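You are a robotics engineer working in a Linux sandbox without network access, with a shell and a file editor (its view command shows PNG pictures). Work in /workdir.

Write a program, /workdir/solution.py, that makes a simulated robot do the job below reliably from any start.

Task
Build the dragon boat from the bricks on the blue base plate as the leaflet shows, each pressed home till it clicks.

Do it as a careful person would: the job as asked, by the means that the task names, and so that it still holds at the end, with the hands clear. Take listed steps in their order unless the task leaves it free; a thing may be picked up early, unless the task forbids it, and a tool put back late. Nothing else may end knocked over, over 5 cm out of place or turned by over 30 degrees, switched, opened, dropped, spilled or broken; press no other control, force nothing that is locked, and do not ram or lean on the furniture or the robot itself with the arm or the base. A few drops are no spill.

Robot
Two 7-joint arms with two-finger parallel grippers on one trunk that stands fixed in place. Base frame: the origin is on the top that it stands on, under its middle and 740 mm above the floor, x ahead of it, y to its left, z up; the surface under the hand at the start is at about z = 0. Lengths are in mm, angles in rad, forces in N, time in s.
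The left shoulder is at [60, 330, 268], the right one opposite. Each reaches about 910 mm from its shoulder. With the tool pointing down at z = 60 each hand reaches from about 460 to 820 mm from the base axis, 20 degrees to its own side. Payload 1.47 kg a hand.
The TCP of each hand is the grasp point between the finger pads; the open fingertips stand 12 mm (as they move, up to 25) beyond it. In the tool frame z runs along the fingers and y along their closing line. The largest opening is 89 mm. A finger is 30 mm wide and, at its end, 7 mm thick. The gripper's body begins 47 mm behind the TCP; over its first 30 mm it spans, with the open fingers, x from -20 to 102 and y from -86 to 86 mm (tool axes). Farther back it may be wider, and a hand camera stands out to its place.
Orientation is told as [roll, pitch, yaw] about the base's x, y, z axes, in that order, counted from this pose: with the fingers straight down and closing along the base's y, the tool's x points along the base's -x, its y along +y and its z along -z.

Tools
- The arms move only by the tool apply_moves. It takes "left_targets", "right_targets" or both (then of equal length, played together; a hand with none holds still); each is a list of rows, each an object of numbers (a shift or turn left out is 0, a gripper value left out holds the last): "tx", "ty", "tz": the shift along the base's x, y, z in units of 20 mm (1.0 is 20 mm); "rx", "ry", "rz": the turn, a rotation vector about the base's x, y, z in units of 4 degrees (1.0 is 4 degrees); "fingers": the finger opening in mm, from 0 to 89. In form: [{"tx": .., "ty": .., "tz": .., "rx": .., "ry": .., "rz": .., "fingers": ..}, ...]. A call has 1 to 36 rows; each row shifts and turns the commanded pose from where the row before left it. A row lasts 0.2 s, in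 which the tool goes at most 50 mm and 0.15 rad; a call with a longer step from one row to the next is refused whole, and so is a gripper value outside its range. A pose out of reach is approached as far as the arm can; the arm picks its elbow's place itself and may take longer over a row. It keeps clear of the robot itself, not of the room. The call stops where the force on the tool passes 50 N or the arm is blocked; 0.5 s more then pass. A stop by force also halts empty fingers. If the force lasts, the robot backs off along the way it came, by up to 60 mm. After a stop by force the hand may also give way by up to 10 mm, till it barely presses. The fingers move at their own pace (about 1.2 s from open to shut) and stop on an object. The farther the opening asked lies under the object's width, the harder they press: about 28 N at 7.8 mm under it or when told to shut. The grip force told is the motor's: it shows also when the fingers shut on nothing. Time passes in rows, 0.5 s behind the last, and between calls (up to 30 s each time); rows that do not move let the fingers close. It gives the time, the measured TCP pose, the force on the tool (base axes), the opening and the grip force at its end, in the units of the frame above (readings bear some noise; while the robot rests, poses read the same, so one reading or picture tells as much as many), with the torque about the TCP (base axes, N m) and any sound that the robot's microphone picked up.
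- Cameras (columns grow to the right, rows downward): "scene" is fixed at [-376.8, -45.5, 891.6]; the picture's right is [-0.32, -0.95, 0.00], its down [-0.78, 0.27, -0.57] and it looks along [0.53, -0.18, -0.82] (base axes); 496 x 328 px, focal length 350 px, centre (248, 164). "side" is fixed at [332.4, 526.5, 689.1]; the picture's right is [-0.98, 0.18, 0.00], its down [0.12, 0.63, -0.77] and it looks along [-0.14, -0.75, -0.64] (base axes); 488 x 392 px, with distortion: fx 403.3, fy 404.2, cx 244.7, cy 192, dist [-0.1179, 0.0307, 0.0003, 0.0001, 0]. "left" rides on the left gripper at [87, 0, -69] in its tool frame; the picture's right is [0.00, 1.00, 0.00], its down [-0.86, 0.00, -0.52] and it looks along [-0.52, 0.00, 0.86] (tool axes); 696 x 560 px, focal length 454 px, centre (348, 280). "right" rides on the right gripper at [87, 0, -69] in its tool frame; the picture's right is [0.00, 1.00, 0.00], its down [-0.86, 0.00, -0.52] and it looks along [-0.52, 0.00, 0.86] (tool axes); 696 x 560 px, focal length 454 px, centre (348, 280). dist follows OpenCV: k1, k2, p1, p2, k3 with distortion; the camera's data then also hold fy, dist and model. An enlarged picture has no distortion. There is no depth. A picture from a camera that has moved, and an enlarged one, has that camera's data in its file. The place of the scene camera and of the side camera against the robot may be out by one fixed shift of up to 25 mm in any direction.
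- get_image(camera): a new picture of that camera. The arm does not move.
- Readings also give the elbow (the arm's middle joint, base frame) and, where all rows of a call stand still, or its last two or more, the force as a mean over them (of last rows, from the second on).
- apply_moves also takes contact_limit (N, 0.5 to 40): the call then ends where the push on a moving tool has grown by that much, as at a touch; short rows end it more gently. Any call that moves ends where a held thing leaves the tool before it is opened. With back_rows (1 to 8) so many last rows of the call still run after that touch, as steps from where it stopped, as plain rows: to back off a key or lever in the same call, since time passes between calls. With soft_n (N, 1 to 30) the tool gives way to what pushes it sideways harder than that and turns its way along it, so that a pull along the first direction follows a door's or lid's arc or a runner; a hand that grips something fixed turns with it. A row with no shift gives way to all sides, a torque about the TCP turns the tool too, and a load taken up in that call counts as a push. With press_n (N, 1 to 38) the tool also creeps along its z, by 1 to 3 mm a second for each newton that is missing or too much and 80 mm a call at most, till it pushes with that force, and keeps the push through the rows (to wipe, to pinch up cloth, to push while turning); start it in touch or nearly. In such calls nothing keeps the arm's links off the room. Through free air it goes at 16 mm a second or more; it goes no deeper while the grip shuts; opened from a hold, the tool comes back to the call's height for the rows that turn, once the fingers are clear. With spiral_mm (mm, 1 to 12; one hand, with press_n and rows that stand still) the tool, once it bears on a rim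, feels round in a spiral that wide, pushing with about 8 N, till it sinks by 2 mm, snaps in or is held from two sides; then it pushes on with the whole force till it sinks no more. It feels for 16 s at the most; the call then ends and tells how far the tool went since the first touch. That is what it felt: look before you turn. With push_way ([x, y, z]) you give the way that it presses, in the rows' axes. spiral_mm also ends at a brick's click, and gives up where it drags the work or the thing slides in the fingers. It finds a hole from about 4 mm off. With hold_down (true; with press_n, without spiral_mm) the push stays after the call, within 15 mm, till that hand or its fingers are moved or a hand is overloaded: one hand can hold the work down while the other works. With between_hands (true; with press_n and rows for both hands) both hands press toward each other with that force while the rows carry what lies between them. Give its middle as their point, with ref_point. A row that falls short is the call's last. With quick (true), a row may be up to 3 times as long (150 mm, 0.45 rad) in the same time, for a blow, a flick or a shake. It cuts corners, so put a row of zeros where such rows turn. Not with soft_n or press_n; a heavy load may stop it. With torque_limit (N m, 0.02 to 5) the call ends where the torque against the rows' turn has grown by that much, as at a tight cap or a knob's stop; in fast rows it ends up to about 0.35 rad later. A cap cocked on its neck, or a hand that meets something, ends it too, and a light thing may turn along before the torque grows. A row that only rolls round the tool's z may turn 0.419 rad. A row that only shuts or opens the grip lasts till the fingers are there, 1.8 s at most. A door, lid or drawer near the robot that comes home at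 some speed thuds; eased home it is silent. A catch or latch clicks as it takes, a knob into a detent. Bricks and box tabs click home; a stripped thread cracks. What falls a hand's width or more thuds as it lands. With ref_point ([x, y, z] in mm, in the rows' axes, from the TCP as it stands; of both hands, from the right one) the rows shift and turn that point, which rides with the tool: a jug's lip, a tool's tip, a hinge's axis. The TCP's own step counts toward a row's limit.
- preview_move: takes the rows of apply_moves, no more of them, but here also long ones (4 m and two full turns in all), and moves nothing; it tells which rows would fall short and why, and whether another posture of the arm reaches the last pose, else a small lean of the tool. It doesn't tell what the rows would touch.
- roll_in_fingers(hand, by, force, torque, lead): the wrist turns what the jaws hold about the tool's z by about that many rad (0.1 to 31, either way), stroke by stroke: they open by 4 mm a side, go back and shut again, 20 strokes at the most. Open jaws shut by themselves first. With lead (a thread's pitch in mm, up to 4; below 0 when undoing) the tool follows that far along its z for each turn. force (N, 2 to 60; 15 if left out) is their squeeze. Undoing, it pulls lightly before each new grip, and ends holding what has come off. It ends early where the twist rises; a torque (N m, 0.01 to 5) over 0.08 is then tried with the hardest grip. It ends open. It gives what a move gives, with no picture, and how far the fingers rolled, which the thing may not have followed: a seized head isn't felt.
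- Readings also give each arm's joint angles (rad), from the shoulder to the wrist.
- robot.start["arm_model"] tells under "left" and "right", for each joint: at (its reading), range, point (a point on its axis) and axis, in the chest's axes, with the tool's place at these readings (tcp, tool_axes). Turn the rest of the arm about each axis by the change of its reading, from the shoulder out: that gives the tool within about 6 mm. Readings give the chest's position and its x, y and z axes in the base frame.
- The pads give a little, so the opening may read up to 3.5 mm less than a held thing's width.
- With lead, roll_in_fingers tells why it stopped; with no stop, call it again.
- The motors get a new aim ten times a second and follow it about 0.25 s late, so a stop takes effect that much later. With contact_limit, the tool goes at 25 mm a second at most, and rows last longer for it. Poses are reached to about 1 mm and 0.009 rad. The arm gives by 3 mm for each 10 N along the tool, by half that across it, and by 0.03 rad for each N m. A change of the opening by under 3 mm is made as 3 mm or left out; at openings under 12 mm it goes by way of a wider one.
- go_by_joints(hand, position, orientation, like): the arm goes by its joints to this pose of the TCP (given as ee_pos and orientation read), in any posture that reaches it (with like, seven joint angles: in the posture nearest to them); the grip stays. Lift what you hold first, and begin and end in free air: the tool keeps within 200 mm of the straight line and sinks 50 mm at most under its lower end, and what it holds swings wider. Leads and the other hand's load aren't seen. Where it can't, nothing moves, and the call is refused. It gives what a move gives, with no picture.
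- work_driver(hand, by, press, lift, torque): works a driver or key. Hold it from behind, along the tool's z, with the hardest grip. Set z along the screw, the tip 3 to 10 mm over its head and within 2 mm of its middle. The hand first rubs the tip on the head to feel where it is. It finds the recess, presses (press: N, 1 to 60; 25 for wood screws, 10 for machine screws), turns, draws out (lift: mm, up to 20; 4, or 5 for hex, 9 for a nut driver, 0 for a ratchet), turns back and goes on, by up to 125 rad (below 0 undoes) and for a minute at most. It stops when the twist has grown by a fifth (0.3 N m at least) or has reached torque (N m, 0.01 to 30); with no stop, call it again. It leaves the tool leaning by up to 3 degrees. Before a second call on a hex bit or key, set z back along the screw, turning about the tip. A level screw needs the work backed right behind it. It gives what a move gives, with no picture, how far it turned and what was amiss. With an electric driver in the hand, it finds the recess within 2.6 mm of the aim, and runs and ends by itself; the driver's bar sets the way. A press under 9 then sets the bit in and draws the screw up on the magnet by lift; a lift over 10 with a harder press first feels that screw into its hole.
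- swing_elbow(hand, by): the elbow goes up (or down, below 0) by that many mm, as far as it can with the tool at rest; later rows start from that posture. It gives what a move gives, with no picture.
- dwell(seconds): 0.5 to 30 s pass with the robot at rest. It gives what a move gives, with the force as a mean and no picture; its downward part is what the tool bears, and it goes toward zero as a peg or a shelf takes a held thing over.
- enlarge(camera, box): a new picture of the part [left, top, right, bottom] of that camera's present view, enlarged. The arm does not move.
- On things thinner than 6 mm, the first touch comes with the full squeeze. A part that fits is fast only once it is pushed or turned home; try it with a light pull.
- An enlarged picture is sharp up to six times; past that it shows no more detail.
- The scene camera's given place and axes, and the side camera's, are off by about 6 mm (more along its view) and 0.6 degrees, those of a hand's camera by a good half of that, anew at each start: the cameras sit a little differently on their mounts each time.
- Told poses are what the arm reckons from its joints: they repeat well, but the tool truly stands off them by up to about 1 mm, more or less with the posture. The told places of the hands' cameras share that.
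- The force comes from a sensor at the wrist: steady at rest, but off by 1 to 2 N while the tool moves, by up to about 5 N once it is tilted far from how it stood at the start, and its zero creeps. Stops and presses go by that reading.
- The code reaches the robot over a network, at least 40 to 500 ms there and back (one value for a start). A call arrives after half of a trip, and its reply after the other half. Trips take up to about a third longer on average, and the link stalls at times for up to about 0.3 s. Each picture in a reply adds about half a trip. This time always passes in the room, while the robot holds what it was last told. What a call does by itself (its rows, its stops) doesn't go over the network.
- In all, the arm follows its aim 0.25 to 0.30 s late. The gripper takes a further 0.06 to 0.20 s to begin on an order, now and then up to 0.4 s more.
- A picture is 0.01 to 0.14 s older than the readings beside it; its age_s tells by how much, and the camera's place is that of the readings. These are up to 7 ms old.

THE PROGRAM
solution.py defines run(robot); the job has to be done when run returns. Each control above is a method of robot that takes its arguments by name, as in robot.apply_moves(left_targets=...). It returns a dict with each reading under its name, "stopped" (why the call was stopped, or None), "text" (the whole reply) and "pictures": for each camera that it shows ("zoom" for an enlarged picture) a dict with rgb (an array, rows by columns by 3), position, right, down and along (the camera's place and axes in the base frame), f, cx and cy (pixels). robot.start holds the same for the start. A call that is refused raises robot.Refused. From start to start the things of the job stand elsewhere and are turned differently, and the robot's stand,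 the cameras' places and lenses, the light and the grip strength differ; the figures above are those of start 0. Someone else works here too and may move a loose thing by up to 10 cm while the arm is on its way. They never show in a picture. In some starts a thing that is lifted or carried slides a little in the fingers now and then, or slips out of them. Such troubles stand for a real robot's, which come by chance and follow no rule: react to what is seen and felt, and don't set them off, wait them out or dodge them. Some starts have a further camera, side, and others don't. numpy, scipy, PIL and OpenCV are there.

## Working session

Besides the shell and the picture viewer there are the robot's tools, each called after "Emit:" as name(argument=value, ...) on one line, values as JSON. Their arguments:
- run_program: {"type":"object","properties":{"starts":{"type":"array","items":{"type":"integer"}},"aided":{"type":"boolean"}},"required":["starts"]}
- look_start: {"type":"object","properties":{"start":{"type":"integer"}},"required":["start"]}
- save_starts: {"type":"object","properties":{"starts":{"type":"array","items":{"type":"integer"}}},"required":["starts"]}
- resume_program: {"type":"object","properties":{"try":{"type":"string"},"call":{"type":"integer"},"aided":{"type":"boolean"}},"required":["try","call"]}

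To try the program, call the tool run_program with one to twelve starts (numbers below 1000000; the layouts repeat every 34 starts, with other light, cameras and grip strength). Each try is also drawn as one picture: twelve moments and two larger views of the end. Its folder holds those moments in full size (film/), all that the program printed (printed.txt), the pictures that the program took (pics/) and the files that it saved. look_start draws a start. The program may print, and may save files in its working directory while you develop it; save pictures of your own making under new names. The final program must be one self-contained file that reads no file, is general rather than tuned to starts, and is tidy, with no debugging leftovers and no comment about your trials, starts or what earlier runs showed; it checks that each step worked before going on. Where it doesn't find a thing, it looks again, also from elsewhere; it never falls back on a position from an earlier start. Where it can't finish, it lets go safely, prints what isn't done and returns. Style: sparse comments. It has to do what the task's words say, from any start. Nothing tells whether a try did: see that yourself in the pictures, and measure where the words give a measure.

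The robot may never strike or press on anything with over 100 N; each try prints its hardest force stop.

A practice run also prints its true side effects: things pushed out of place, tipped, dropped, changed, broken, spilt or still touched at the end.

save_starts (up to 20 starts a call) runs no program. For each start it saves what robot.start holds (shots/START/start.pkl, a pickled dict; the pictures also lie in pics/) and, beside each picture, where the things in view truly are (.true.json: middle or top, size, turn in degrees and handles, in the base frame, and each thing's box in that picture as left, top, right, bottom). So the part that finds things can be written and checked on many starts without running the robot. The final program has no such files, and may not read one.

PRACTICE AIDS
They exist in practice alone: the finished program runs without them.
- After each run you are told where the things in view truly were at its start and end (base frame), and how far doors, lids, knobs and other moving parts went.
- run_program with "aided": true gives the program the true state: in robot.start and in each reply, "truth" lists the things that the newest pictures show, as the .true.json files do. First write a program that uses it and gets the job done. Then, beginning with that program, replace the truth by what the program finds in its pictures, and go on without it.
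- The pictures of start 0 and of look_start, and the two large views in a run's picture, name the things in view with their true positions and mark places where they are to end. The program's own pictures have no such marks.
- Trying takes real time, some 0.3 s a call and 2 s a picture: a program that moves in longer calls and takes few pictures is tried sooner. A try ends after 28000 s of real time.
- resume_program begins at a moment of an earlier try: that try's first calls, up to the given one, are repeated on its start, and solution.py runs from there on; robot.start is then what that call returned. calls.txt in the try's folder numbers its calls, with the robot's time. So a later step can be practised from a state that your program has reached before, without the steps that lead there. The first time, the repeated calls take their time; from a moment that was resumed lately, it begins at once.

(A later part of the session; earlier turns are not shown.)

Emit:
run_program(starts=[102,105,109,118])

```text
start 102: the program ran to its end; ended at 1087 s after 722 calls; force stops 0; side effects: none; picture: runs/042_start102/film.png
truly, at the start (base frame, mm): blue base plate middle [191.0, -188.0, 5.0], turned -140.0 degrees; red two-by-four brick middle [182.0, 132.0, 12.0], turned -43.0 degrees; red two-by-four brick middle [-23.0, -139.0, 12.0], turned -8.0 degrees; red two-by-three brick middle [359.0, -477.0, 12.0], turned 87.0 degrees; red two-by-three brick middle [89.0, -116.0, 12.0], turned -87.0 degrees; yellow round brick middle [323.0, -36.0, 12.0], turned -100.0 degrees; brown one-by-six brick middle [445.0, -173.0, 12.0], turned 40.0 degrees; brown one-by-six brick middle [-78.0, 83.0, 12.0], turned 128.0 degrees; green two-by-two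 sloped brick middle [463.0, -324.0, 12.0], turned 103.0 degrees; green two-by-two brick middle [355.0, -208.0, 12.0], turned 53.0 degrees; green two-by-three brick middle [305.0, -339.0, 12.0], turned 27.0 degrees; orange two-by-two sloped brick middle [416.0, -388.0, 12.0], turned -55.0 degrees; white round brick middle [148.0, -43.0, 12.0], turned -70.0 degrees; white round brick middle [38.0, 74.0, 12.0], turned -65.0 degrees; leaflet middle [448.0, 83.0, 133.0], turned -47.0 degrees
truly, at the end (base frame, mm): blue base plate middle [210.0, -178.0, 5.0], turned -157.0 degrees; red two-by-four brick middle [240.0, -166.0, 18.0], turned 23.0 degrees; red two-by-four brick middle [181.0, -191.0, 18.0], turned -157.0 degrees; red two-by-three brick middle [277.0, -150.0, 37.0], turned 23.0 degrees; red two-by-three brick middle [159.0, -200.0, 37.0], turned 23.0 degrees; yellow round brick middle [210.0, -178.0, 37.0], turned -67.0 degrees; brown one-by-six brick middle [247.0, -163.0, 37.0], turned 113.0 degrees; brown one-by-six brick middle [188.0, -187.0, 37.0], turned -67.0 degrees; green two-by-two sloped brick middle [284.0, -147.0, 56.0], turned -157.0 degrees; green two-by-two brick middle [151.0, -203.0, 57.0], turned 113.0 degrees; green two-by-three brick middle [144.0, -206.0, 76.0], turned 23.0 degrees; orange two-by-two sloped brick middle [166.0, -197.0, 95.0], turned 23.0 degrees; white round brick middle [141.0, -198.0, 95.0], turned -82.0 degrees; white round brick middle [147.0, -213.0, 95.0], turned -67.0 degrees
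After 2 bricks: the fingers did not get the brick.
After 6 bricks: the robot refused a move: it found no way there; nothing moved.
After 6 bricks: the brick can't be set in as it is held.
The dragon boat is built: all bricks have clicked home.

start 105: the program ran to its end; ended at 839 s after 656 calls; force stops 0; side effects: none; picture: runs/042_start105/film.png
truly, at the start (base frame, mm): blue base plate middle [248.0, -290.0, 5.0], turned 179.0 degrees; red two-by-four brick middle [340.0, -124.0, 12.0], turned 153.0 degrees; red two-by-four brick middle [345.0, -61.0, 12.0], turned -5.0 degrees; red two-by-three brick middle [249.0, -430.0, 12.0], turned -28.0 degrees; red two-by-three brick middle [382.0, 195.0, 12.0], turned -137.0 degrees; yellow round brick middle [74.0, -455.0, 12.0], turned -110.0 degrees; brown one-by-six brick middle [156.0, -658.0, 12.0], turned -125.0 degrees; brown one-by-six brick middle [212.0, 181.0, 12.0], turned -13.0 degrees; green two-by-two sloped brick middle [516.0, -604.0, 12.0], turned -58.0 degrees; green two-by-two brick middle [340.0, -506.0, 12.0], turned 105.0 degrees; green two-by-three brick middle [262.0, -650.0, 12.0], turned -91.0 degrees; orange two-by-two sloped brick middle [393.0, -234.0, 12.0], turned 87.0 degrees; white round brick middle [179.0, -108.0, 12.0], turned 71.0 degrees; white round brick middle [255.0, -38.0, 12.0], turned -61.0 degrees; leaflet middle [558.0, -260.0, 133.0], turned -89.0 degrees
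truly, at the end (base frame, mm): blue base plate middle [268.0, -282.0, 5.0], turned 162.0 degrees; red two-by-four brick middle [299.0, -292.0, 18.0], turned 162.0 degrees; red two-by-four brick middle [238.0, -272.0, 18.0], turned 162.0 degrees; red two-by-three brick middle [215.0, -265.0, 37.0], turned -18.0 degrees; red two-by-three brick middle [337.0, -304.0, 37.0], turned -18.0 degrees; yellow round brick middle [268.0, -282.0, 37.0], turned -18.0 degrees; brown one-by-six brick middle [306.0, -294.0, 37.0], turned 72.0 degrees; brown one-by-six brick middle [245.0, -274.0, 37.0], turned 72.0 degrees; green two-by-two sloped brick middle [345.0, -306.0, 57.0], turned 162.0 degrees; green two-by-two brick middle [207.0, -262.0, 57.0], turned 162.0 degrees; green two-by-three brick middle [200.0, -260.0, 76.0], turned -18.0 degrees; orange two-by-two sloped brick middle [222.0, -267.0, 95.0], turned -18.0 degrees; white round brick middle [197.0, -267.0, 95.0], turned 45.0 degrees; white round brick middle [202.0, -252.0, 95.0], turned -118.0 degrees
After 11 bricks: the fingers did not get the brick.
The dragon boat is built: all bricks have clicked home.

start 109: the program ran to its end; ended at 961 s after 711 calls; force stops 0; side effects: none; picture: runs/042_start109/film.png
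truly, at the start (base frame, mm): blue base plate middle [187.0, -229.0, 5.0], turned -38.0 degrees; red two-by-four brick middle [-137.0, -30.0, 12.0], turned -160.0 degrees; red two-by-four brick middle [101.0, 213.0, 12.0], turned -151.0 degrees; red two-by-three brick middle [348.0, -100.0, 12.0], turned -117.0 degrees; red two-by-three brick middle [129.0, 123.0, 12.0], turned -86.0 degrees; yellow round brick middle [409.0, -582.0, 12.0], turned -160.0 degrees; brown one-by-six brick middle [608.0, -263.0, 12.0], turned -54.0 degrees; brown one-by-six brick middle [144.0, 5.0, 12.0], turned -89.0 degrees; green two-by-two sloped brick middle [449.0, -334.0, 12.0], turned -167.0 degrees; green two-by-two brick middle [332.0, -191.0, 12.0], turned -114.0 degrees; green two-by-three brick middle [216.0, -426.0, 12.0], turned -120.0 degrees; orange two-by-two sloped brick middle [414.0, -123.0, 12.0], turned -89.0 degrees; white round brick middle [237.0, -29.0, 12.0], turned -144.0 degrees; white round brick middle [24.0, -144.0, 12.0], turned -174.0 degrees; leaflet middle [467.0, 49.0, 133.0], turned -42.0 degrees
truly, at the end (base frame, mm): blue base plate middle [200.0, -220.0, 5.0], turned -55.0 degrees; red two-by-four brick middle [219.0, -246.0, 18.0], turned -55.0 degrees; red two-by-four brick middle [182.0, -194.0, 18.0], turned 125.0 degrees; red two-by-three brick middle [241.0, -279.0, 37.0], turned 125.0 degrees; red two-by-three brick middle [168.0, -174.0, 37.0], turned 125.0 degrees; yellow round brick middle [200.0, -220.0, 37.0], turned -55.0 degrees; brown one-by-six brick middle [223.0, -253.0, 37.0], turned 35.0 degrees; brown one-by-six brick middle [186.0, -200.0, 37.0], turned 35.0 degrees; green two-by-two sloped brick middle [246.0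, -286.0, 56.0], turned 125.0 degrees; green two-by-two brick middle [164.0, -167.0, 57.0], turned -145.0 degrees; green two-by-three brick middle [159.0, -161.0, 76.0], turned -55.0 degrees; orange two-by-two sloped brick middle [173.0, -180.0, 95.0], turned -55.0 degrees; white round brick middle [165.0, -156.0, 95.0], turned -149.0 degrees; white round brick middle [152.0, -165.0, 95.0], turned -50.0 degrees
After 1 bricks: there is no free way for the arm.
After 1 bricks: the brick can't be set in as it is held.
After 1 bricks: the brick can't be set in as it is held.
After 12 bricks: the brick can't be set in as it is held.
The dragon boat is built: all bricks have clicked home.

start 118: the program ran to its end; ended at 803 s after 650 calls; force stops 0; side effects: none; picture: runs/042_start118/film.png
truly, at the start (base frame, mm): blue base plate middle [322.0, -412.0, 5.0], turned 117.0 degrees; red two-by-four brick middle [302.0, -147.0, 12.0], turned -101.0 degrees; red two-by-four brick middle [192.0, 134.0, 12.0], turned 96.0 degrees; red two-by-three brick middle [415.0, -93.0, 12.0], turned 83.0 degrees; red two-by-three brick middle [167.0, -113.0, 12.0], turned 130.0 degrees; yellow round brick middle [577.0, -227.0, 12.0], turned -158.0 degrees; brown one-by-six brick middle [442.0, -249.0, 12.0], turned -8.0 degrees; brown one-by-six brick middle [79.0, 155.0, 12.0], turned -141.0 degrees; green two-by-two sloped brick middle [527.0, -364.0, 12.0], turned 77.0 degrees; green two-by-two brick middle [578.0, -322.0, 12.0], turned -17.0 degrees; green two-by-three brick middle [189.0, -239.0, 12.0], turned -20.0 degrees; orange two-by-two sloped brick middle [351.0, -39.0, 12.0], turned -8.0 degrees; white round brick middle [284.0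, -26.0, 12.0], turned 166.0 degrees; white round brick middle [101.0, -50.0, 12.0], turned 64.0 degrees; leaflet middle [533.0, 53.0, 133.0], turned -41.0 degrees
truly, at the end (base frame, mm): blue base plate middle [315.0, -413.0, 5.0], turned 117.0 degrees; red two-by-four brick middle [301.0, -384.0, 18.0], turned -63.0 degrees; red two-by-four brick middle [330.0, -441.0, 18.0], turned 117.0 degrees; red two-by-three brick middle [283.0, -348.0, 37.0], turned 117.0 degrees; red two-by-three brick middle [340.0, -463.0, 37.0], turned 117.0 degrees; yellow round brick middle [315.0, -413.0, 37.0], turned 27.0 degrees; brown one-by-six brick middle [297.0, -377.0, 38.0], turned -153.0 degrees; brown one-by-six brick middle [326.0, -434.0, 37.0], turned -153.0 degrees; green two-by-two sloped brick middle [280.0, -341.0, 57.0], turned -63.0 degrees; green two-by-two brick middle [344.0, -470.0, 57.0], turned -153.0 degrees; green two-by-three brick middle [348.0, -477.0, 76.0], turned -63.0 degrees; orange two-by-two sloped brick middle [337.0, -456.0, 95.0], turned 117.0 degrees; white round brick middle [341.0, -481.0, 95.0], turned 105.0 degrees; white round brick middle [355.0, -474.0, 95.0], turned 146.0 degrees
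After 12 bricks: the fingers did not get the brick.
After 12 bricks: the brick can't be set in as it is held.
The dragon boat is built: all bricks have clicked home.
```

```bash
cd /workdir && cp solution.py sol_042.py; ls runs/042_start118 | grep -v pkl; cat > lg2.sh <<'E'
#!/bin/bash
# only the unusual lines
grep -e TROUBLE -e LOAD -e REFUSED -e BLOCKED -e GONE -e pop -e thud -e SEAT -e RELAY -e TURN -e 'STARTED at [1-9]' -e failed -e stopped -e sticks -e END -e moved -e INJECT -e '^down' "$@" | tr -s ' ' | cut -c1-${W:-150}
E
chmod +x lg2.sh; for s in 102 105 109 118; do echo == $s; ./lg2.sh runs/042_start$s/log.txt; tail -2 runs/042_start$s/log.txt | head -1; done
```

```text
calls.txt
film
film.png
log.txt
pics
printed.txt
solution.py
== 102
LOAD [-0.95 0.03 4.1 0.13 -0.26 -0.07] 0.84 31.70
TROUBLE the fingers did not get the brick
REFUSED the robot refused a move: it found no way there; nothing moved [ 1.07 -0.48 -0.08 2.88 0.34 1.01 -2.41] [ 1.07 -0.48 -0.08 2.88 0.34 1.01 -2.4
REFUSED the robot refused a move: it found no way there; nothing moved [ 1.07 -0.48 -0.08 2.88 0.34 1.01 -2.41] [ 1.07 -0.48 -0.08 2.88 0.34 1.01 -2.4
REFUSED the robot refused a move: it found no way there; nothing moved [ 1.16 -0.53 0.02 2.85 0.09 1.11 0.1 ] [ 1.19 -0.53 -0.01 2.86 0.07 1.12 0.11] 
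RELAY left 9.98 15.37 [ -4.96 0. 30.87 0. 168.54 0. ]
REFUSED the robot refused a move: it found no way there; nothing moved [ 2.49 -0.52 0.04 1.55 0.01 2.4 -1.43] [ 2.57 -0.52 0. 1.55 0. 2.4 -1.39] [ 2.5
REFUSED the robot refused a move: it found no way there; nothing moved [ 2.52 -0.53 0.02 1.3 -0.01 2.72 -1.44] [ 2.57 -0.52 0. 1.3 0. 2.73 -1.39] [ 2.
REFUSED the robot refused a move: it found no way there; nothing moved [ 2.51 -0.53 0.02 1.18 -0.02 2.89 -1.45] [ 2.57 -0.52 0. 1.17 0. 2.89 -1.39] [ 
TROUBLE the robot refused a move: it found no way there; nothing moved
 ! left apply_moves t=536 [] stopped in row 6 (left hand): the force on the tool changed by as much as was asked; the commanded pose now li [244.5 3.6
down [249.79 3.68 -0.3 -0.01 0.04 0.18] [ 0.4 0.1 -0.2]
TROUBLE the brick can't be set in as it is held
SEAT brown one-by-six 1
SEAT green slope 1
SEAT green slope 1
 ! right apply_moves t=728 ['heard: pop'] [ 286.5 -136.6 53. ] 47.70
SEAT red two-by-three 1
 ! right apply_moves t=919 ['heard: pop'] stopped in row 6 (right hand): the force on the tool changed by as much as was asked; the commanded pose now
LOAD [ 0.05 -0.01 -0.01 0. 0.01 -0. ] 0.60 9.60
LOAD [-0.08 0.05 0.02 0. 0. -0. ] 0.61 9.60
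sticks 0.33
RELAY left 17.04 inf [ -0. -18.77 29.51 -98.39 -98.39 -44.53]
 ! left apply_moves t=1002 [] stopped in row 6 (left hand): the force on the tool changed by as much as was asked; the commanded pose now li [183.9 -2
down [164.52 -22.47 -0.51 -0.1 0.14 90.15] [ 0.6 -0.5 0. ]
 ! right apply_moves t=1028 [] stopped in row 6 (right hand): the force on the tool changed by as much as was asked; the commanded pose now l [160.1 -
LOAD [ 0.07 -0.26 -0.01 0. 0. -0. ] 0.61 9.10
END 13 Counter() []
agreements 0.93 - 0.95 0.70 0.95 0.94 0.96 0.97 - 0.85 0.83 0.98 0.97
== 105
SEAT brown one-by-six 1
 ! left apply_moves t=390 ['heard: pop'] [ 310.5 -292.9 73.7] 0.00
SEAT brown one-by-six 1
 ! right apply_moves t=494 ['heard: pop'] [ 349.3 -304.6 79.6] 31.60
SEAT red two-by-three 2
SEAT green slope 1
TROUBLE the fingers did not get the brick
 ! right apply_moves t=752 [] stopped in row 6 (right hand): the force on the tool changed by as much as was asked; the commanded pose now l [170.7 -3
LOAD [-0.04 0.02 0.01 0. 0. -0. ] 0.62 9.60
LOAD [-0.02 -0.02 0. -0. 0. 0. ] 0.62 9.60
 ! right apply_moves t=799 [] stopped in row 6 (right hand): the force on the tool changed by as much as was asked; the commanded pose now l [ 175.6 -
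LOAD [ 0.03 -0.02 -0.01 -0. -0. 0. ] 0.61 9.60
END 13 Counter() []
agreements 0.78 - 0.95 0.79 0.93 0.98 0.95 0.93 - 0.86 0.83 0.96 0.91
== 109
RELAY left 22.35 inf [-27.96 0. 29.23 163.99 -0. 74.22]
TROUBLE there is no free way for the arm
RELAY left 26.77 inf [ 0. 20.8 27.29 107.68 107.68 -33.31]
 ! left apply_moves t=208 [] stopped in row 6 (left hand): the force on the tool changed by as much as was asked; the commanded pose now li [ 360.5 -3
down [ 349.65 -377.27 0.59 -0.11 -0.05 -30.13] [-0.4 -0.4 -0.2]
 ! right apply_moves t=240 [] stopped in row 5 (right hand): the force on the tool changed by as much as was asked; the commanded pose now l [ 540.1 -
down [ 528.14 -537.1 0.28 0.19 0.04 -29.95] [-0.2 0.3 1.3]
TROUBLE the brick can't be set in as it is held
 ! right apply_moves t=263 [] stopped in row 6 (right hand): the force on the tool changed by as much as was asked; the commanded pose now l [ 541.5 -
down [ 529.59 -537.18 0.45 0.21 -0.02 -30.12] [0.1 0.2 1.1]
TROUBLE the brick can't be set in as it is held
RELAY left 7.54 12.73 [ 14.38 -0. 30.46 -179.1 0. 17.97]
 ! left apply_moves t=398 [] stopped in row 6 (left hand): the force on the tool changed by as much as was asked; the commanded pose now li [312.2 -80
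down [305.28 -68.47 -0.13 0.13 0.15 -59.84] [0.5 0.6 0.4]
SEAT green slope 1
 ! right apply_moves t=831 [] stopped in row 8 (right hand): the force on the tool changed by as much as was asked; the commanded pose now l [230.5 -1
LOAD [-0.02 -0.02 -0.02 0.09 -0.05 0.02] 0.61 8.90
 ! right apply_moves t=899 [] stopped in row 5 (right hand): the force on the tool changed by as much as was asked; the commanded pose now l [ 404. -5
down [ 389.64 -573.59 0.55 -0.02 -0.27 30.01] [-0.2 0.6 0.9]
TROUBLE the brick can't be set in as it is held
 ! right apply_moves t=914 [] stopped in row 7 (right hand): the force on the tool changed by as much as was asked; the commanded pose now l [ 401. -5
END 13 Counter() []
agreements 0.85 - 0.95 - 0.96 0.97 0.84 0.88 - 0.95 0.82 0.99 0.96
== 118
RELAY left 9.43 inf [ -9.73 0. 31.69 176.41 -0. 35.76]
 ! left apply_moves t=362 [] stopped in row 6 (left hand): the force on the tool changed by as much as was asked; the commanded pose now li [ 352.5 -1
down [ 357.66 -162.28 0.28 0.2 0.06 -59.84] [-0.4 0.1 0.4]
SEAT brown one-by-six 1
SEAT green slope 1
 ! right apply_moves t=494 ['heard: click, pop'] [ 285. -333.6 53.7] 46.50
SEAT red two-by-three 1
 ! right apply_moves t=650 [] stopped in row 7 (right hand): the force on the tool changed by as much as was asked; the commanded pose now l [295.5 -2
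TROUBLE the fingers did not get the brick
 ! right apply_moves t=736 [] stopped in row 6 (right hand): the force on the tool changed by as much as was asked; the commanded pose now l [ 500.8 -
down [ 515.7 -347.44 0.38 -0.13 0.11 89.84] [0. 0.2 0.6]
TROUBLE the brick can't be set in as it is held
 ! right apply_moves t=752 [] stopped in row 7 (right hand): the force on the tool changed by as much as was asked; the commanded pose now l [ 518.4 -
LOAD [ 0.03 -0. -0. -0. 0. 0. ] 0.59 9.50
LOAD [-0. 0.03 0. -0. 0. 0. ] 0.59 9.50
LOAD [ 0.01 -0.01 0. 0. 0. -0. ] 0.61 9.50
LOAD [-0.01 -0.05 -0. 0. -0. -0. ] 0.57 9.50
END 13 Counter() []
agreements 0.96 - 0.99 - 0.97 0.98 0.96 0.97 - 0.99 0.86 0.96 0.95
```

View /workdir/runs/042_start118/film.png

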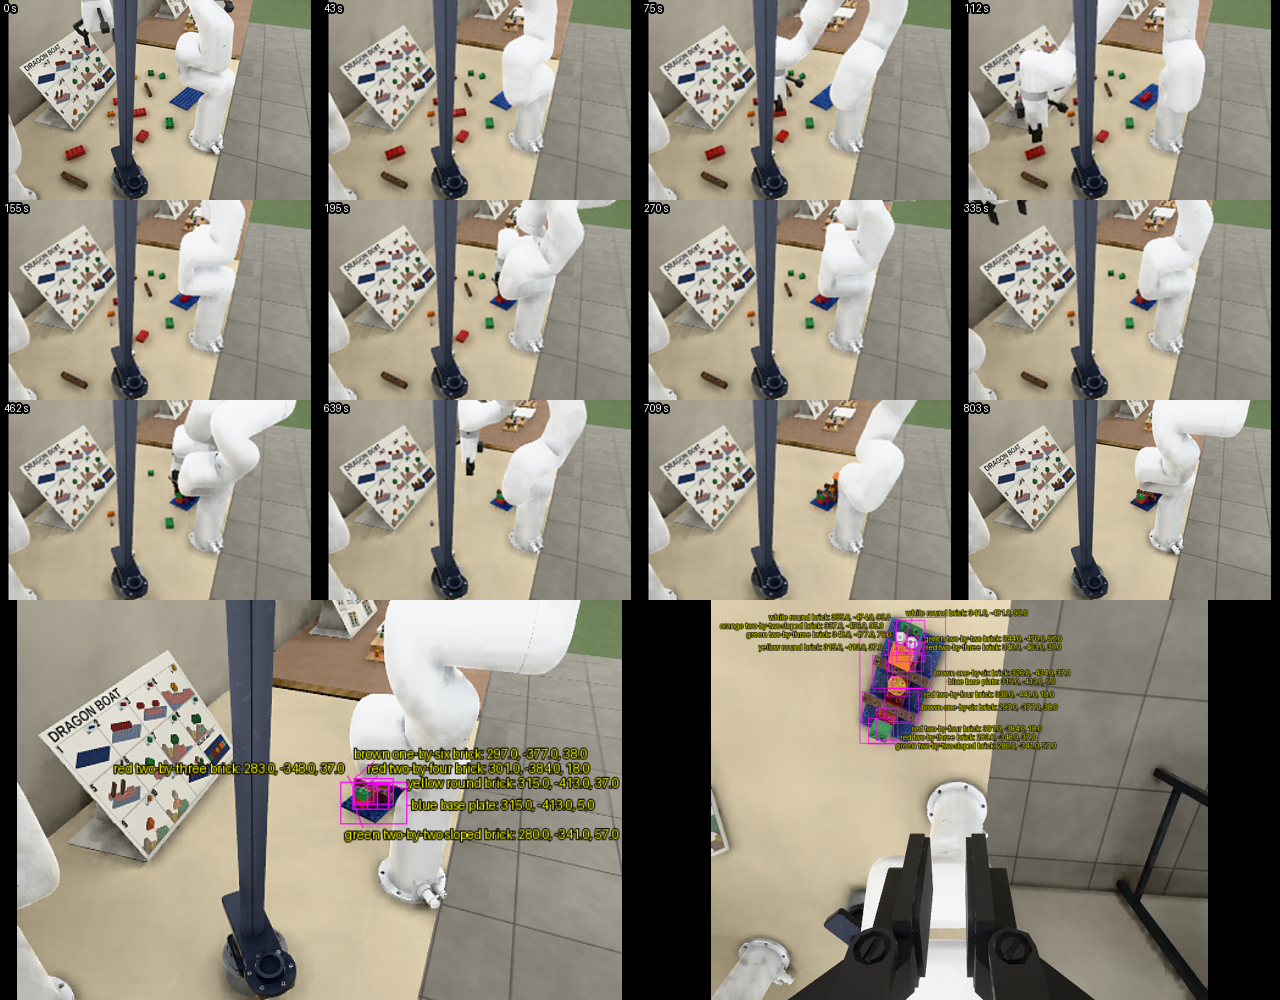

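```bash
cd /workdir && for s in 102 105 118; do echo == $s; grep -v -e kept -e '   go' runs/042_start$s/log.txt | grep -B7 -A9 'did not get the brick' | tr -s ' ' | cut -c1-150; done
```

```text
== 102
straighten [ 1.01 -0.32 -0. ] [ 0.62 0.01 -0. ]
 ! right apply_moves t=234 ['heard: click'] [ 184.3 -176. 44.2] 31.70
push 10(3,0.1) 16(3,0.2) 18(4,0.4) 18(3,0.2) 3(1,1.4) 1(0,1.1) | 0 2.44 [-0.23 -0.14 -0.03]
STEP red two-by-three right 2.03 [ 16. -0. 31.57 180. -0. 0. ]
 fits red two-by-three t0 z9 40 a0.89; red two-by-three t0 z9 35 a0.89; red two-by-three t180 z14 2 a0.40;
brick [-2.51 0.11 -0.36 0. 0. -0.09] 0.89
grip 0.00 17.7
TROUBLE the fingers did not get the brick
 dump 23 out
 dump 24 zoom
 fits red two-by-three t0 z9 40 a0.96; red two-by-three t180 z14 1 a0.38; red two-by-three t0 z10 -2 a0.27;
found red two-by-three [ 427.49 -473.85 -0.13 0. 0. 85.58] 0.96
STEP red two-by-three right 1.96 [ 16. -0. 31.57 180. -0. 0. ]
 fits red two-by-three t0 z9 38 a0.86; red two-by-three t0 z9 33 a0.86; red two-by-three t180 z14 1 a0.38;
brick [-0.69 1.87 -0.27 0. 0. -0.27] 0.86
grip 31.70 21.9
load [ 0.29 -0.05 -0.24 0.03 0.08 -0.16] 0.80 31.70
== 105
 ! right apply_moves t=689 ['heard: click'] [ 231. -269.4 116.8] 31.60
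push 5(1,0.1) 7(2,0.5) 1(1,1.0) | 0 2.34 [ 0.17 0.65 -0.07]
STEP white round right 5.14 [ 6.07 0. 45.92 0. 168.54 0. ]
 fits white round t0 z10 10 a0.96; white round t180 z11 0 a0.68; white round t0 z10 -2 a0.27;
brick [ 3.16 7.7 -0.06 0. 0. -2.29] 0.96
stud touch [ 0.34 1.03 3.86 0.04 -0.11 0.2 ] [0.3 0. 0.7]
grip 0.00 22.0
TROUBLE the fingers did not get the brick
 dump 20 out
 dump 21 zoomplate
plate [ 271.28 -278.15 0.12 -0.37 -0.73 161.91] [0.92, 0.37] (np.float64(0.18755548113379586), np.float64(0.028074197345169444), np.float64(0.0)) Fals
 dump 22 zoom
 fits white round t56 z12 1 a0.41; white round t56 z12 0 a0.38; white round t56 z10 0 a0.37;
 dump 23 zoom
 fits white round t116 z8 -0 a0.13; white round t24 z12 -0 a0.13; white round t116 z11 -0 a0.14;
 dump 24 zoom
 fits white round t21 z12 -0 a0.00; white round t33 z11 -0 a0.00; white round t91 z8 -0 a0.00;
== 118
 ! right apply_moves t=677 ['heard: click'] [ 348. -489.8 128.5] 9.50
push 4(1,0.1) 4(1,0.4) 1(0,0.4) | 0 2.49 [0.7 0.09 0.12]
STEP white round right 5.54 [ 0. 15.93 45.92 121.25 -121.25 12.17]
 fits white round t0 z10 15 a0.94; white round t0 z10 13 a0.93; white round t180 z13 5 a0.61;
brick [-4.09 -0.15 0.32 0. 0. 6.88] 0.94
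stud touch [-0.04 0.49 2.79 -0.11 -0.06 -0.02] [0.2 0.4 0.1]
grip 0.00 21.9
TROUBLE the fingers did not get the brick
 dump 17 out
 dump 18 zoomplate
plate [ 315.79 -408.59 -0.89 0.35 0.26 -62.89] [0.87, 0.46] (np.float64(0.39669717210270644), np.float64(0.0359559333795975), np.float64(0.0)) True
 dump 19 zoom
 fits white round t0 z10 10 a0.86; white round t180 z14 5 a0.59;
found white round [100.67 -47.5 0. 0. 0. 6.88] 0.86
STEP white round right 5.88 [ 0. 15.93 45.92 121.25 -121.25 12.17]
 fits white round t0 z10 15 a0.92; white round t0 z10 12 a0.90; white round t180 z13 5 a0.60;
brick [-0.78 -2.11 0.39 0. 0. -4.58] 0.92
```

```bash
cd /workdir && grep -v -e kept -e '   go' -e '^load' runs/042_start102/log.txt | grep -B12 -A22 't=919' | tr -s ' ' | cut -c1-250; echo; for s in 102 109 118; do echo == $s; grep -e '^STEP' -e "can't be" -e '^load' -e '^LOAD' runs/042_start$s/log.txt | grep -B3 "can't be" | tr -s ' ' | cut -c1-150; done
```

```text
 error [ 0.21 -0.06 7.13 -0.22 0. 0.35] 0.79
align 2 [ 0.08 0.03 -0. ] [0.3 0.2 0. ]
 error [ 0.06 -0.16 6.07 -0.53 1.57 0.13] 0.80
touch 4.02 [-0.2 -0.24 -3.6 ]
 error [-0.08 0.07 2.57 -0.01 2.36 -0.32] 0.75
STARTED at 0
straighten [ 0.9 -2.18 0. ] [ 0.08 -0.04 0. ]
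 ! right apply_moves t=902 ['heard: click'] [ 161.8 -195.4 116.3] 31.70
push 5(1,0.2) 7(2,0.1) 9(2,0.1) 1(1,0.6) | 0 2.50 [ 0.19 -0.17 0.04]
STEP white round right 5.33 [ 6.07 0. 45.92 0. 168.54 0. ]
 fits white round t0 z10 15 a0.94; white round t0 z10 13 a0.95; white round t180 z12 5 a0.57;
brick [-0.26 -1.6 0.01 0. 0. -0. ] 0.94
 ! right apply_moves t=919 ['heard: pop'] stopped in row 6 (right hand): the force on the tool changed by as much as was asked; the commanded pose now l [143.4 -46. 46.5] 11.50
stud touch [ 0.49 0.2 -0.68 0. -0.11 0. ] [ 0.1 -0.5 0.2]
grip 9.60 21.8
model [-0.66 0.46 0.66 -0.02 0.25 -0.16] 0.84 -363.69
 error [-1.76 -0. 27.2 0.06 -0.45 -0.26] 0.69
align 2 [-0.17 0.08 -0. ] [ 0. 0. -0.1]
 error [1.36 0.17 6.43 0.1 0.23 0.03] 0.65
align 2 [-0.08 0.13 -0. ] [-0.1 0.2 -0.1]
LOAD [ 0.05 -0.01 -0.01 0. 0.01 -0. ] 0.60 9.60
 error [0.27 0.17 5.32 0.94 0.3 0.06] 0.63
touch -0.28 [ 0.17 0.35 -1.3 ]
LOAD [-0.08 0.05 0.02 0. 0. -0. ] 0.61 9.60
 error [0.45 0.26 4.18 0.94 0.32 0.05] 0.64
sticks 0.33
straighten [0.75 0.65 0.01] [-0.03 -0.1 -0. ]
 ! right apply_moves t=958 ['heard: click'] [ 134.4 -198.5 129.7] 9.60
 ! right apply_moves t=963 ['heard: click'] [ 134.4 -200. 129.5] 9.60
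push 5(2,0.5) 2(1,0.6) 3(1,0.5) 3(1,0.3) 5(2,0.1) 8(3,0.2) 10(3,0.2) 13(4,0.9) 3(1,1.8) 0(1,1.6) | 0 1.43 [-0.55 -0.47 -0.12]
RELAY left 17.04 inf [ -0. -18.77 29.51 -98.39 -98.39 -44.53]
 fits white round t0 z9 14 a0.92; white round t0 z9 12 a0.92; white round t180 z12 3 a0.53;
brick [ 1.56 -1.73 -0.29 0. 0. -0. ] 0.92
grip 15.70 21.7
 ! left apply_moves t=1002 [] stopped in row 6 (left hand): the force on the tool changed by as much as was asked; the commanded pose now li [183.9 -22.3 29.9] 15.70

== 102
load [-0.02 -0.07 0.04 -0.8 -0.01 -0.01] 0.76 15.70
load [-0.31 0.06 0.14 0.08 -0.02 0.42] 0.83 15.70
load [ 0.04 0.02 -0.09 0.11 0.01 -0.07] 0.85 15.70
TROUBLE the brick can't be set in as it is held
== 109
STEP red two-by-four right 5.65 [ 14.38 -0. 33.46 -179.1 0. 17.97]
load [ 0.41 0.09 0.32 0.27 -0.45 0.4 ] 0.81 31.60
load [-0.01 0. -0.01 -0.02 0.01 -0.03] 0.81 31.60
TROUBLE the brick can't be set in as it is held
STEP red two-by-four right 5.60 [ 14.38 -0. 33.46 -179.1 0. 17.97]
load [ 0.36 0.08 -0.15 0.29 -0.44 0.21] 0.80 31.60
load [ 0.01 0. 0. 0.02 0. -0.02] 0.80 31.60
TROUBLE the brick can't be set in as it is held
--
STEP white round right 6.35 [ 15.93 0. 45.92 -0. -168.54 -0. ]
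load [ 0.63 -0.04 0.1 0.11 -0.09 0.02] 0.64 8.90
LOAD [-0.02 -0.02 -0.02 0.09 -0.05 0.02] 0.61 8.90
TROUBLE the brick can't be set in as it is held
== 118
STEP white round right 5.88 [ 0. 15.93 45.92 121.25 -121.25 12.17]
load [-0.63 -0.03 -0.12 -0.02 0.04 -0. ] 0.78 9.50
load [-0.05 -0.02 -0. -0.02 0.03 -0. ] 0.78 9.50
TROUBLE the brick can't be set in as it is held
```

```bash
cd /workdir && grep -v -e kept -e '   go' runs/042_start105/log.txt | grep -A40 'did not get the brick' | grep -e found -e GONE -e '^brick' -e '^stud' -e STEP | tr -s ' ' | cut -c1-150; grep 'found white' runs/042_start105/log.txt | head -2;  echo; grep -v -e kept -e '   go' -e '^load' runs/042_start105/log.txt | grep -B12 -A10 -e 't=390' | tr -s ' ' | cut -c1-200; echo;  grep -v -e kept -e '   go' -e '^load' runs/042_start105/log.txt | grep -B9 -A22 -e 't=494' | tr -s ' ' | cut -c1-200
```

```text
found white round [176.79 -25.49 0.01 0. 0. 4.58] 0.84
STEP white round right 5.16 [ 6.07 0. 45.92 0. 168.54 0. ]
brick [-2.26 -3.61 -0.12 0. 0. 4.58] 0.98
stud touch [ 0.84 -0.25 -0.68 -0.01 0.06 -0.06] [-0.1 0. 1.1]
STEP white round right 6.25 [ 4.29 4.29 45.92 -64.78 156.4 6.5 ]
found white round [ 176.48 -114.91   -0.01    0.      0.      6.88] 0.75
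found white round [251.9  -46.17  -0.01   0.     0.     2.29] 0.86

 error [-0.51 -0.67 6.19 0.3 0.05 0.06] 0.75
align 3 [ 0.23 -0.28 -0. ] [ 0.4 0. -0.1]
 error [-0.14 0.12 6.57 -0.99 -0.43 -0.02] 0.76
touch 2.52 [ 0.27 -0.38 -3.44]
 error [-0.02 0.32 2.98 -0.87 -0.53 -0.09] 0.76
STARTED at 0
straighten [ 0.24 -0.99 0. ] [ 0.25 -0.21 -0. ]
push 3(1,0.0) 4(1,0.0) 4(1,0.4) 7(2,0.2) 1(0,1.4) | 1 1.85 [-0.43 -0.08 -0.19]
SEAT brown one-by-six 1
model [-0.81 0.53 -0.21 -0.28 0.45 -0.3 ] 0.92 -1827.47
agreements 0.94 0.93 0.98 0.93 0.97 0.98
 ! left apply_moves t=389 ['heard: click'] [ 310.4 -293.3 73.7] 0.00
 ! left apply_moves t=390 ['heard: pop'] [ 310.5 -292.9 73.7] 0.00
 ! left apply_moves t=391 ['heard: click'] [ 311.2 -293.1 74.9] 0.00
push -0(0,0.2) -0(0,0.3) 2(1,0.5) 3(1,0.4) 0(0,0.3) | 0 4.34 [-0.31 -0.15 0.52]
STEP brown one-by-six left 6.02 [-39.96 0. 33.87 179.1 -0. 17.97]
 fits brown one-by-six t0 z10 38 a0.88; brown one-by-six t0 z10 33 a0.87; brown one-by-six t180 z14 3 a0.43;
brick [-1.54 3.07 -0.1 0. 0. -0. ] 0.88
grip 15.60 28.1
model [ 0.08 0.22 0.64 -0.11 0.15 0.08] 0.90 -2086.60
 error [ 1.24 0.57 27.07 -0.66 -0.25 0.3 ] 0.73
align 3 [-0.55 0.34 -0. ] [-0.5 -0.4 0.2]
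 error [ 0.17 0.01 6.77 0.4 -0.01 -0.24] 0.71

STEP green slope right 1.86 [ 0. 0. 31.57 180. -0. 0. ]
 fits green slope t0 z9 18 a0.75; green slope t0 z9 16 a0.77; green two-by-two t0 z9 3 a0.40;
brick [-0.98 2.02 -0.1 0. 0. -0.29] 0.75
grip 31.60 28.2
model [ 1.49 -1.68 0.32 -0.23 -0.54 0.53] 0.89 -500.11
 error [ 0.93 -1.05 27.76 -0.08 0.1 0.51] 0.82
 error [ 0.1 -0.28 6.87 0.35 0.24 -0.44] 0.86
align 3 [ 0.12 0.06 -0. ] [0.4 0. 0. ]
 error [-0.52 -0.05 5.82 0.46 -1.73 -0.01] 0.86
 ! right apply_moves t=494 ['heard: pop'] [ 349.3 -304.6 79.6] 31.60
touch 0.74 [-0.23 0.05 -2.69]
 error [-0.32 0.07 2.9 0.45 -2.26 -0.07] 0.80
STARTED at 0
SEAT red two-by-three 2
model [-1.35 1.15 -0.13 0.44 0.68 -0.3 ] 0.89 -476.77
agreements 0.94 - 0.99 0.98 0.96 0.94 0.97 0.59
 ! left apply_moves t=523 ['heard: click'] [ 316.1 -296.9 73.5] 0.00
push 0(0,0.3) 0(0,0.4) 2(0,0.2) 5(2,0.3) 6(0,0.2) 7(1,0.2) 8(3,0.2) 10(3,0.3) 11(2,0.5) 13(3,0.5) 15(4,0.5) 15(2,0.5) 16(2,0.5) 9(3,0.7) 6(2,0.9) 5(1,0.9) 3(1,1.2) 3(1,1.1) 0(0,0.4) | 1 3.23 [-0.37 0.
SEAT green slope 1
model [ 0.65 -2.91 -0.51 -0.23 0.07 -0.26] 0.83 -1314.76
agreements - - 0.85 0.88 0.96 0.89 0.88 0.20
pinch left 60.19 [ -4. -3.83 7.09 0. 171.42 54.91]
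 squeeze 1.01 4.0 [ 0.07 -0.13 -0.2 ] 1
 squeeze 0.61 10.6 [-0.23 -0.43 0.3 ] 1
 squeeze -0.99 11.7 [-0.23 0.17 -0.8 ] 1
 squeeze -1.39 25.8 [-0.43 0.37 -0.5 ] 1
 ! left apply_moves t=568 ['heard: click'] [ 352.7 -302.6 53. ] 46.80
 squeeze -1.39 25.5 [ 0.07 0.37 -0.4 ] 0
STEP green two-by-two right 4.55 [ -4.88 0. 33.46 0. 168.54 0. ]
 fits green two-by-two t0 z9 30 a0.87; green two-by-two t0 z9 26 a0.87; green two-by-three t0 z9 15 a0.67;
brick [ 2.2 2.8 -0.17 0. 0. 0.13] 0.87
grip 31.60 27.9
```

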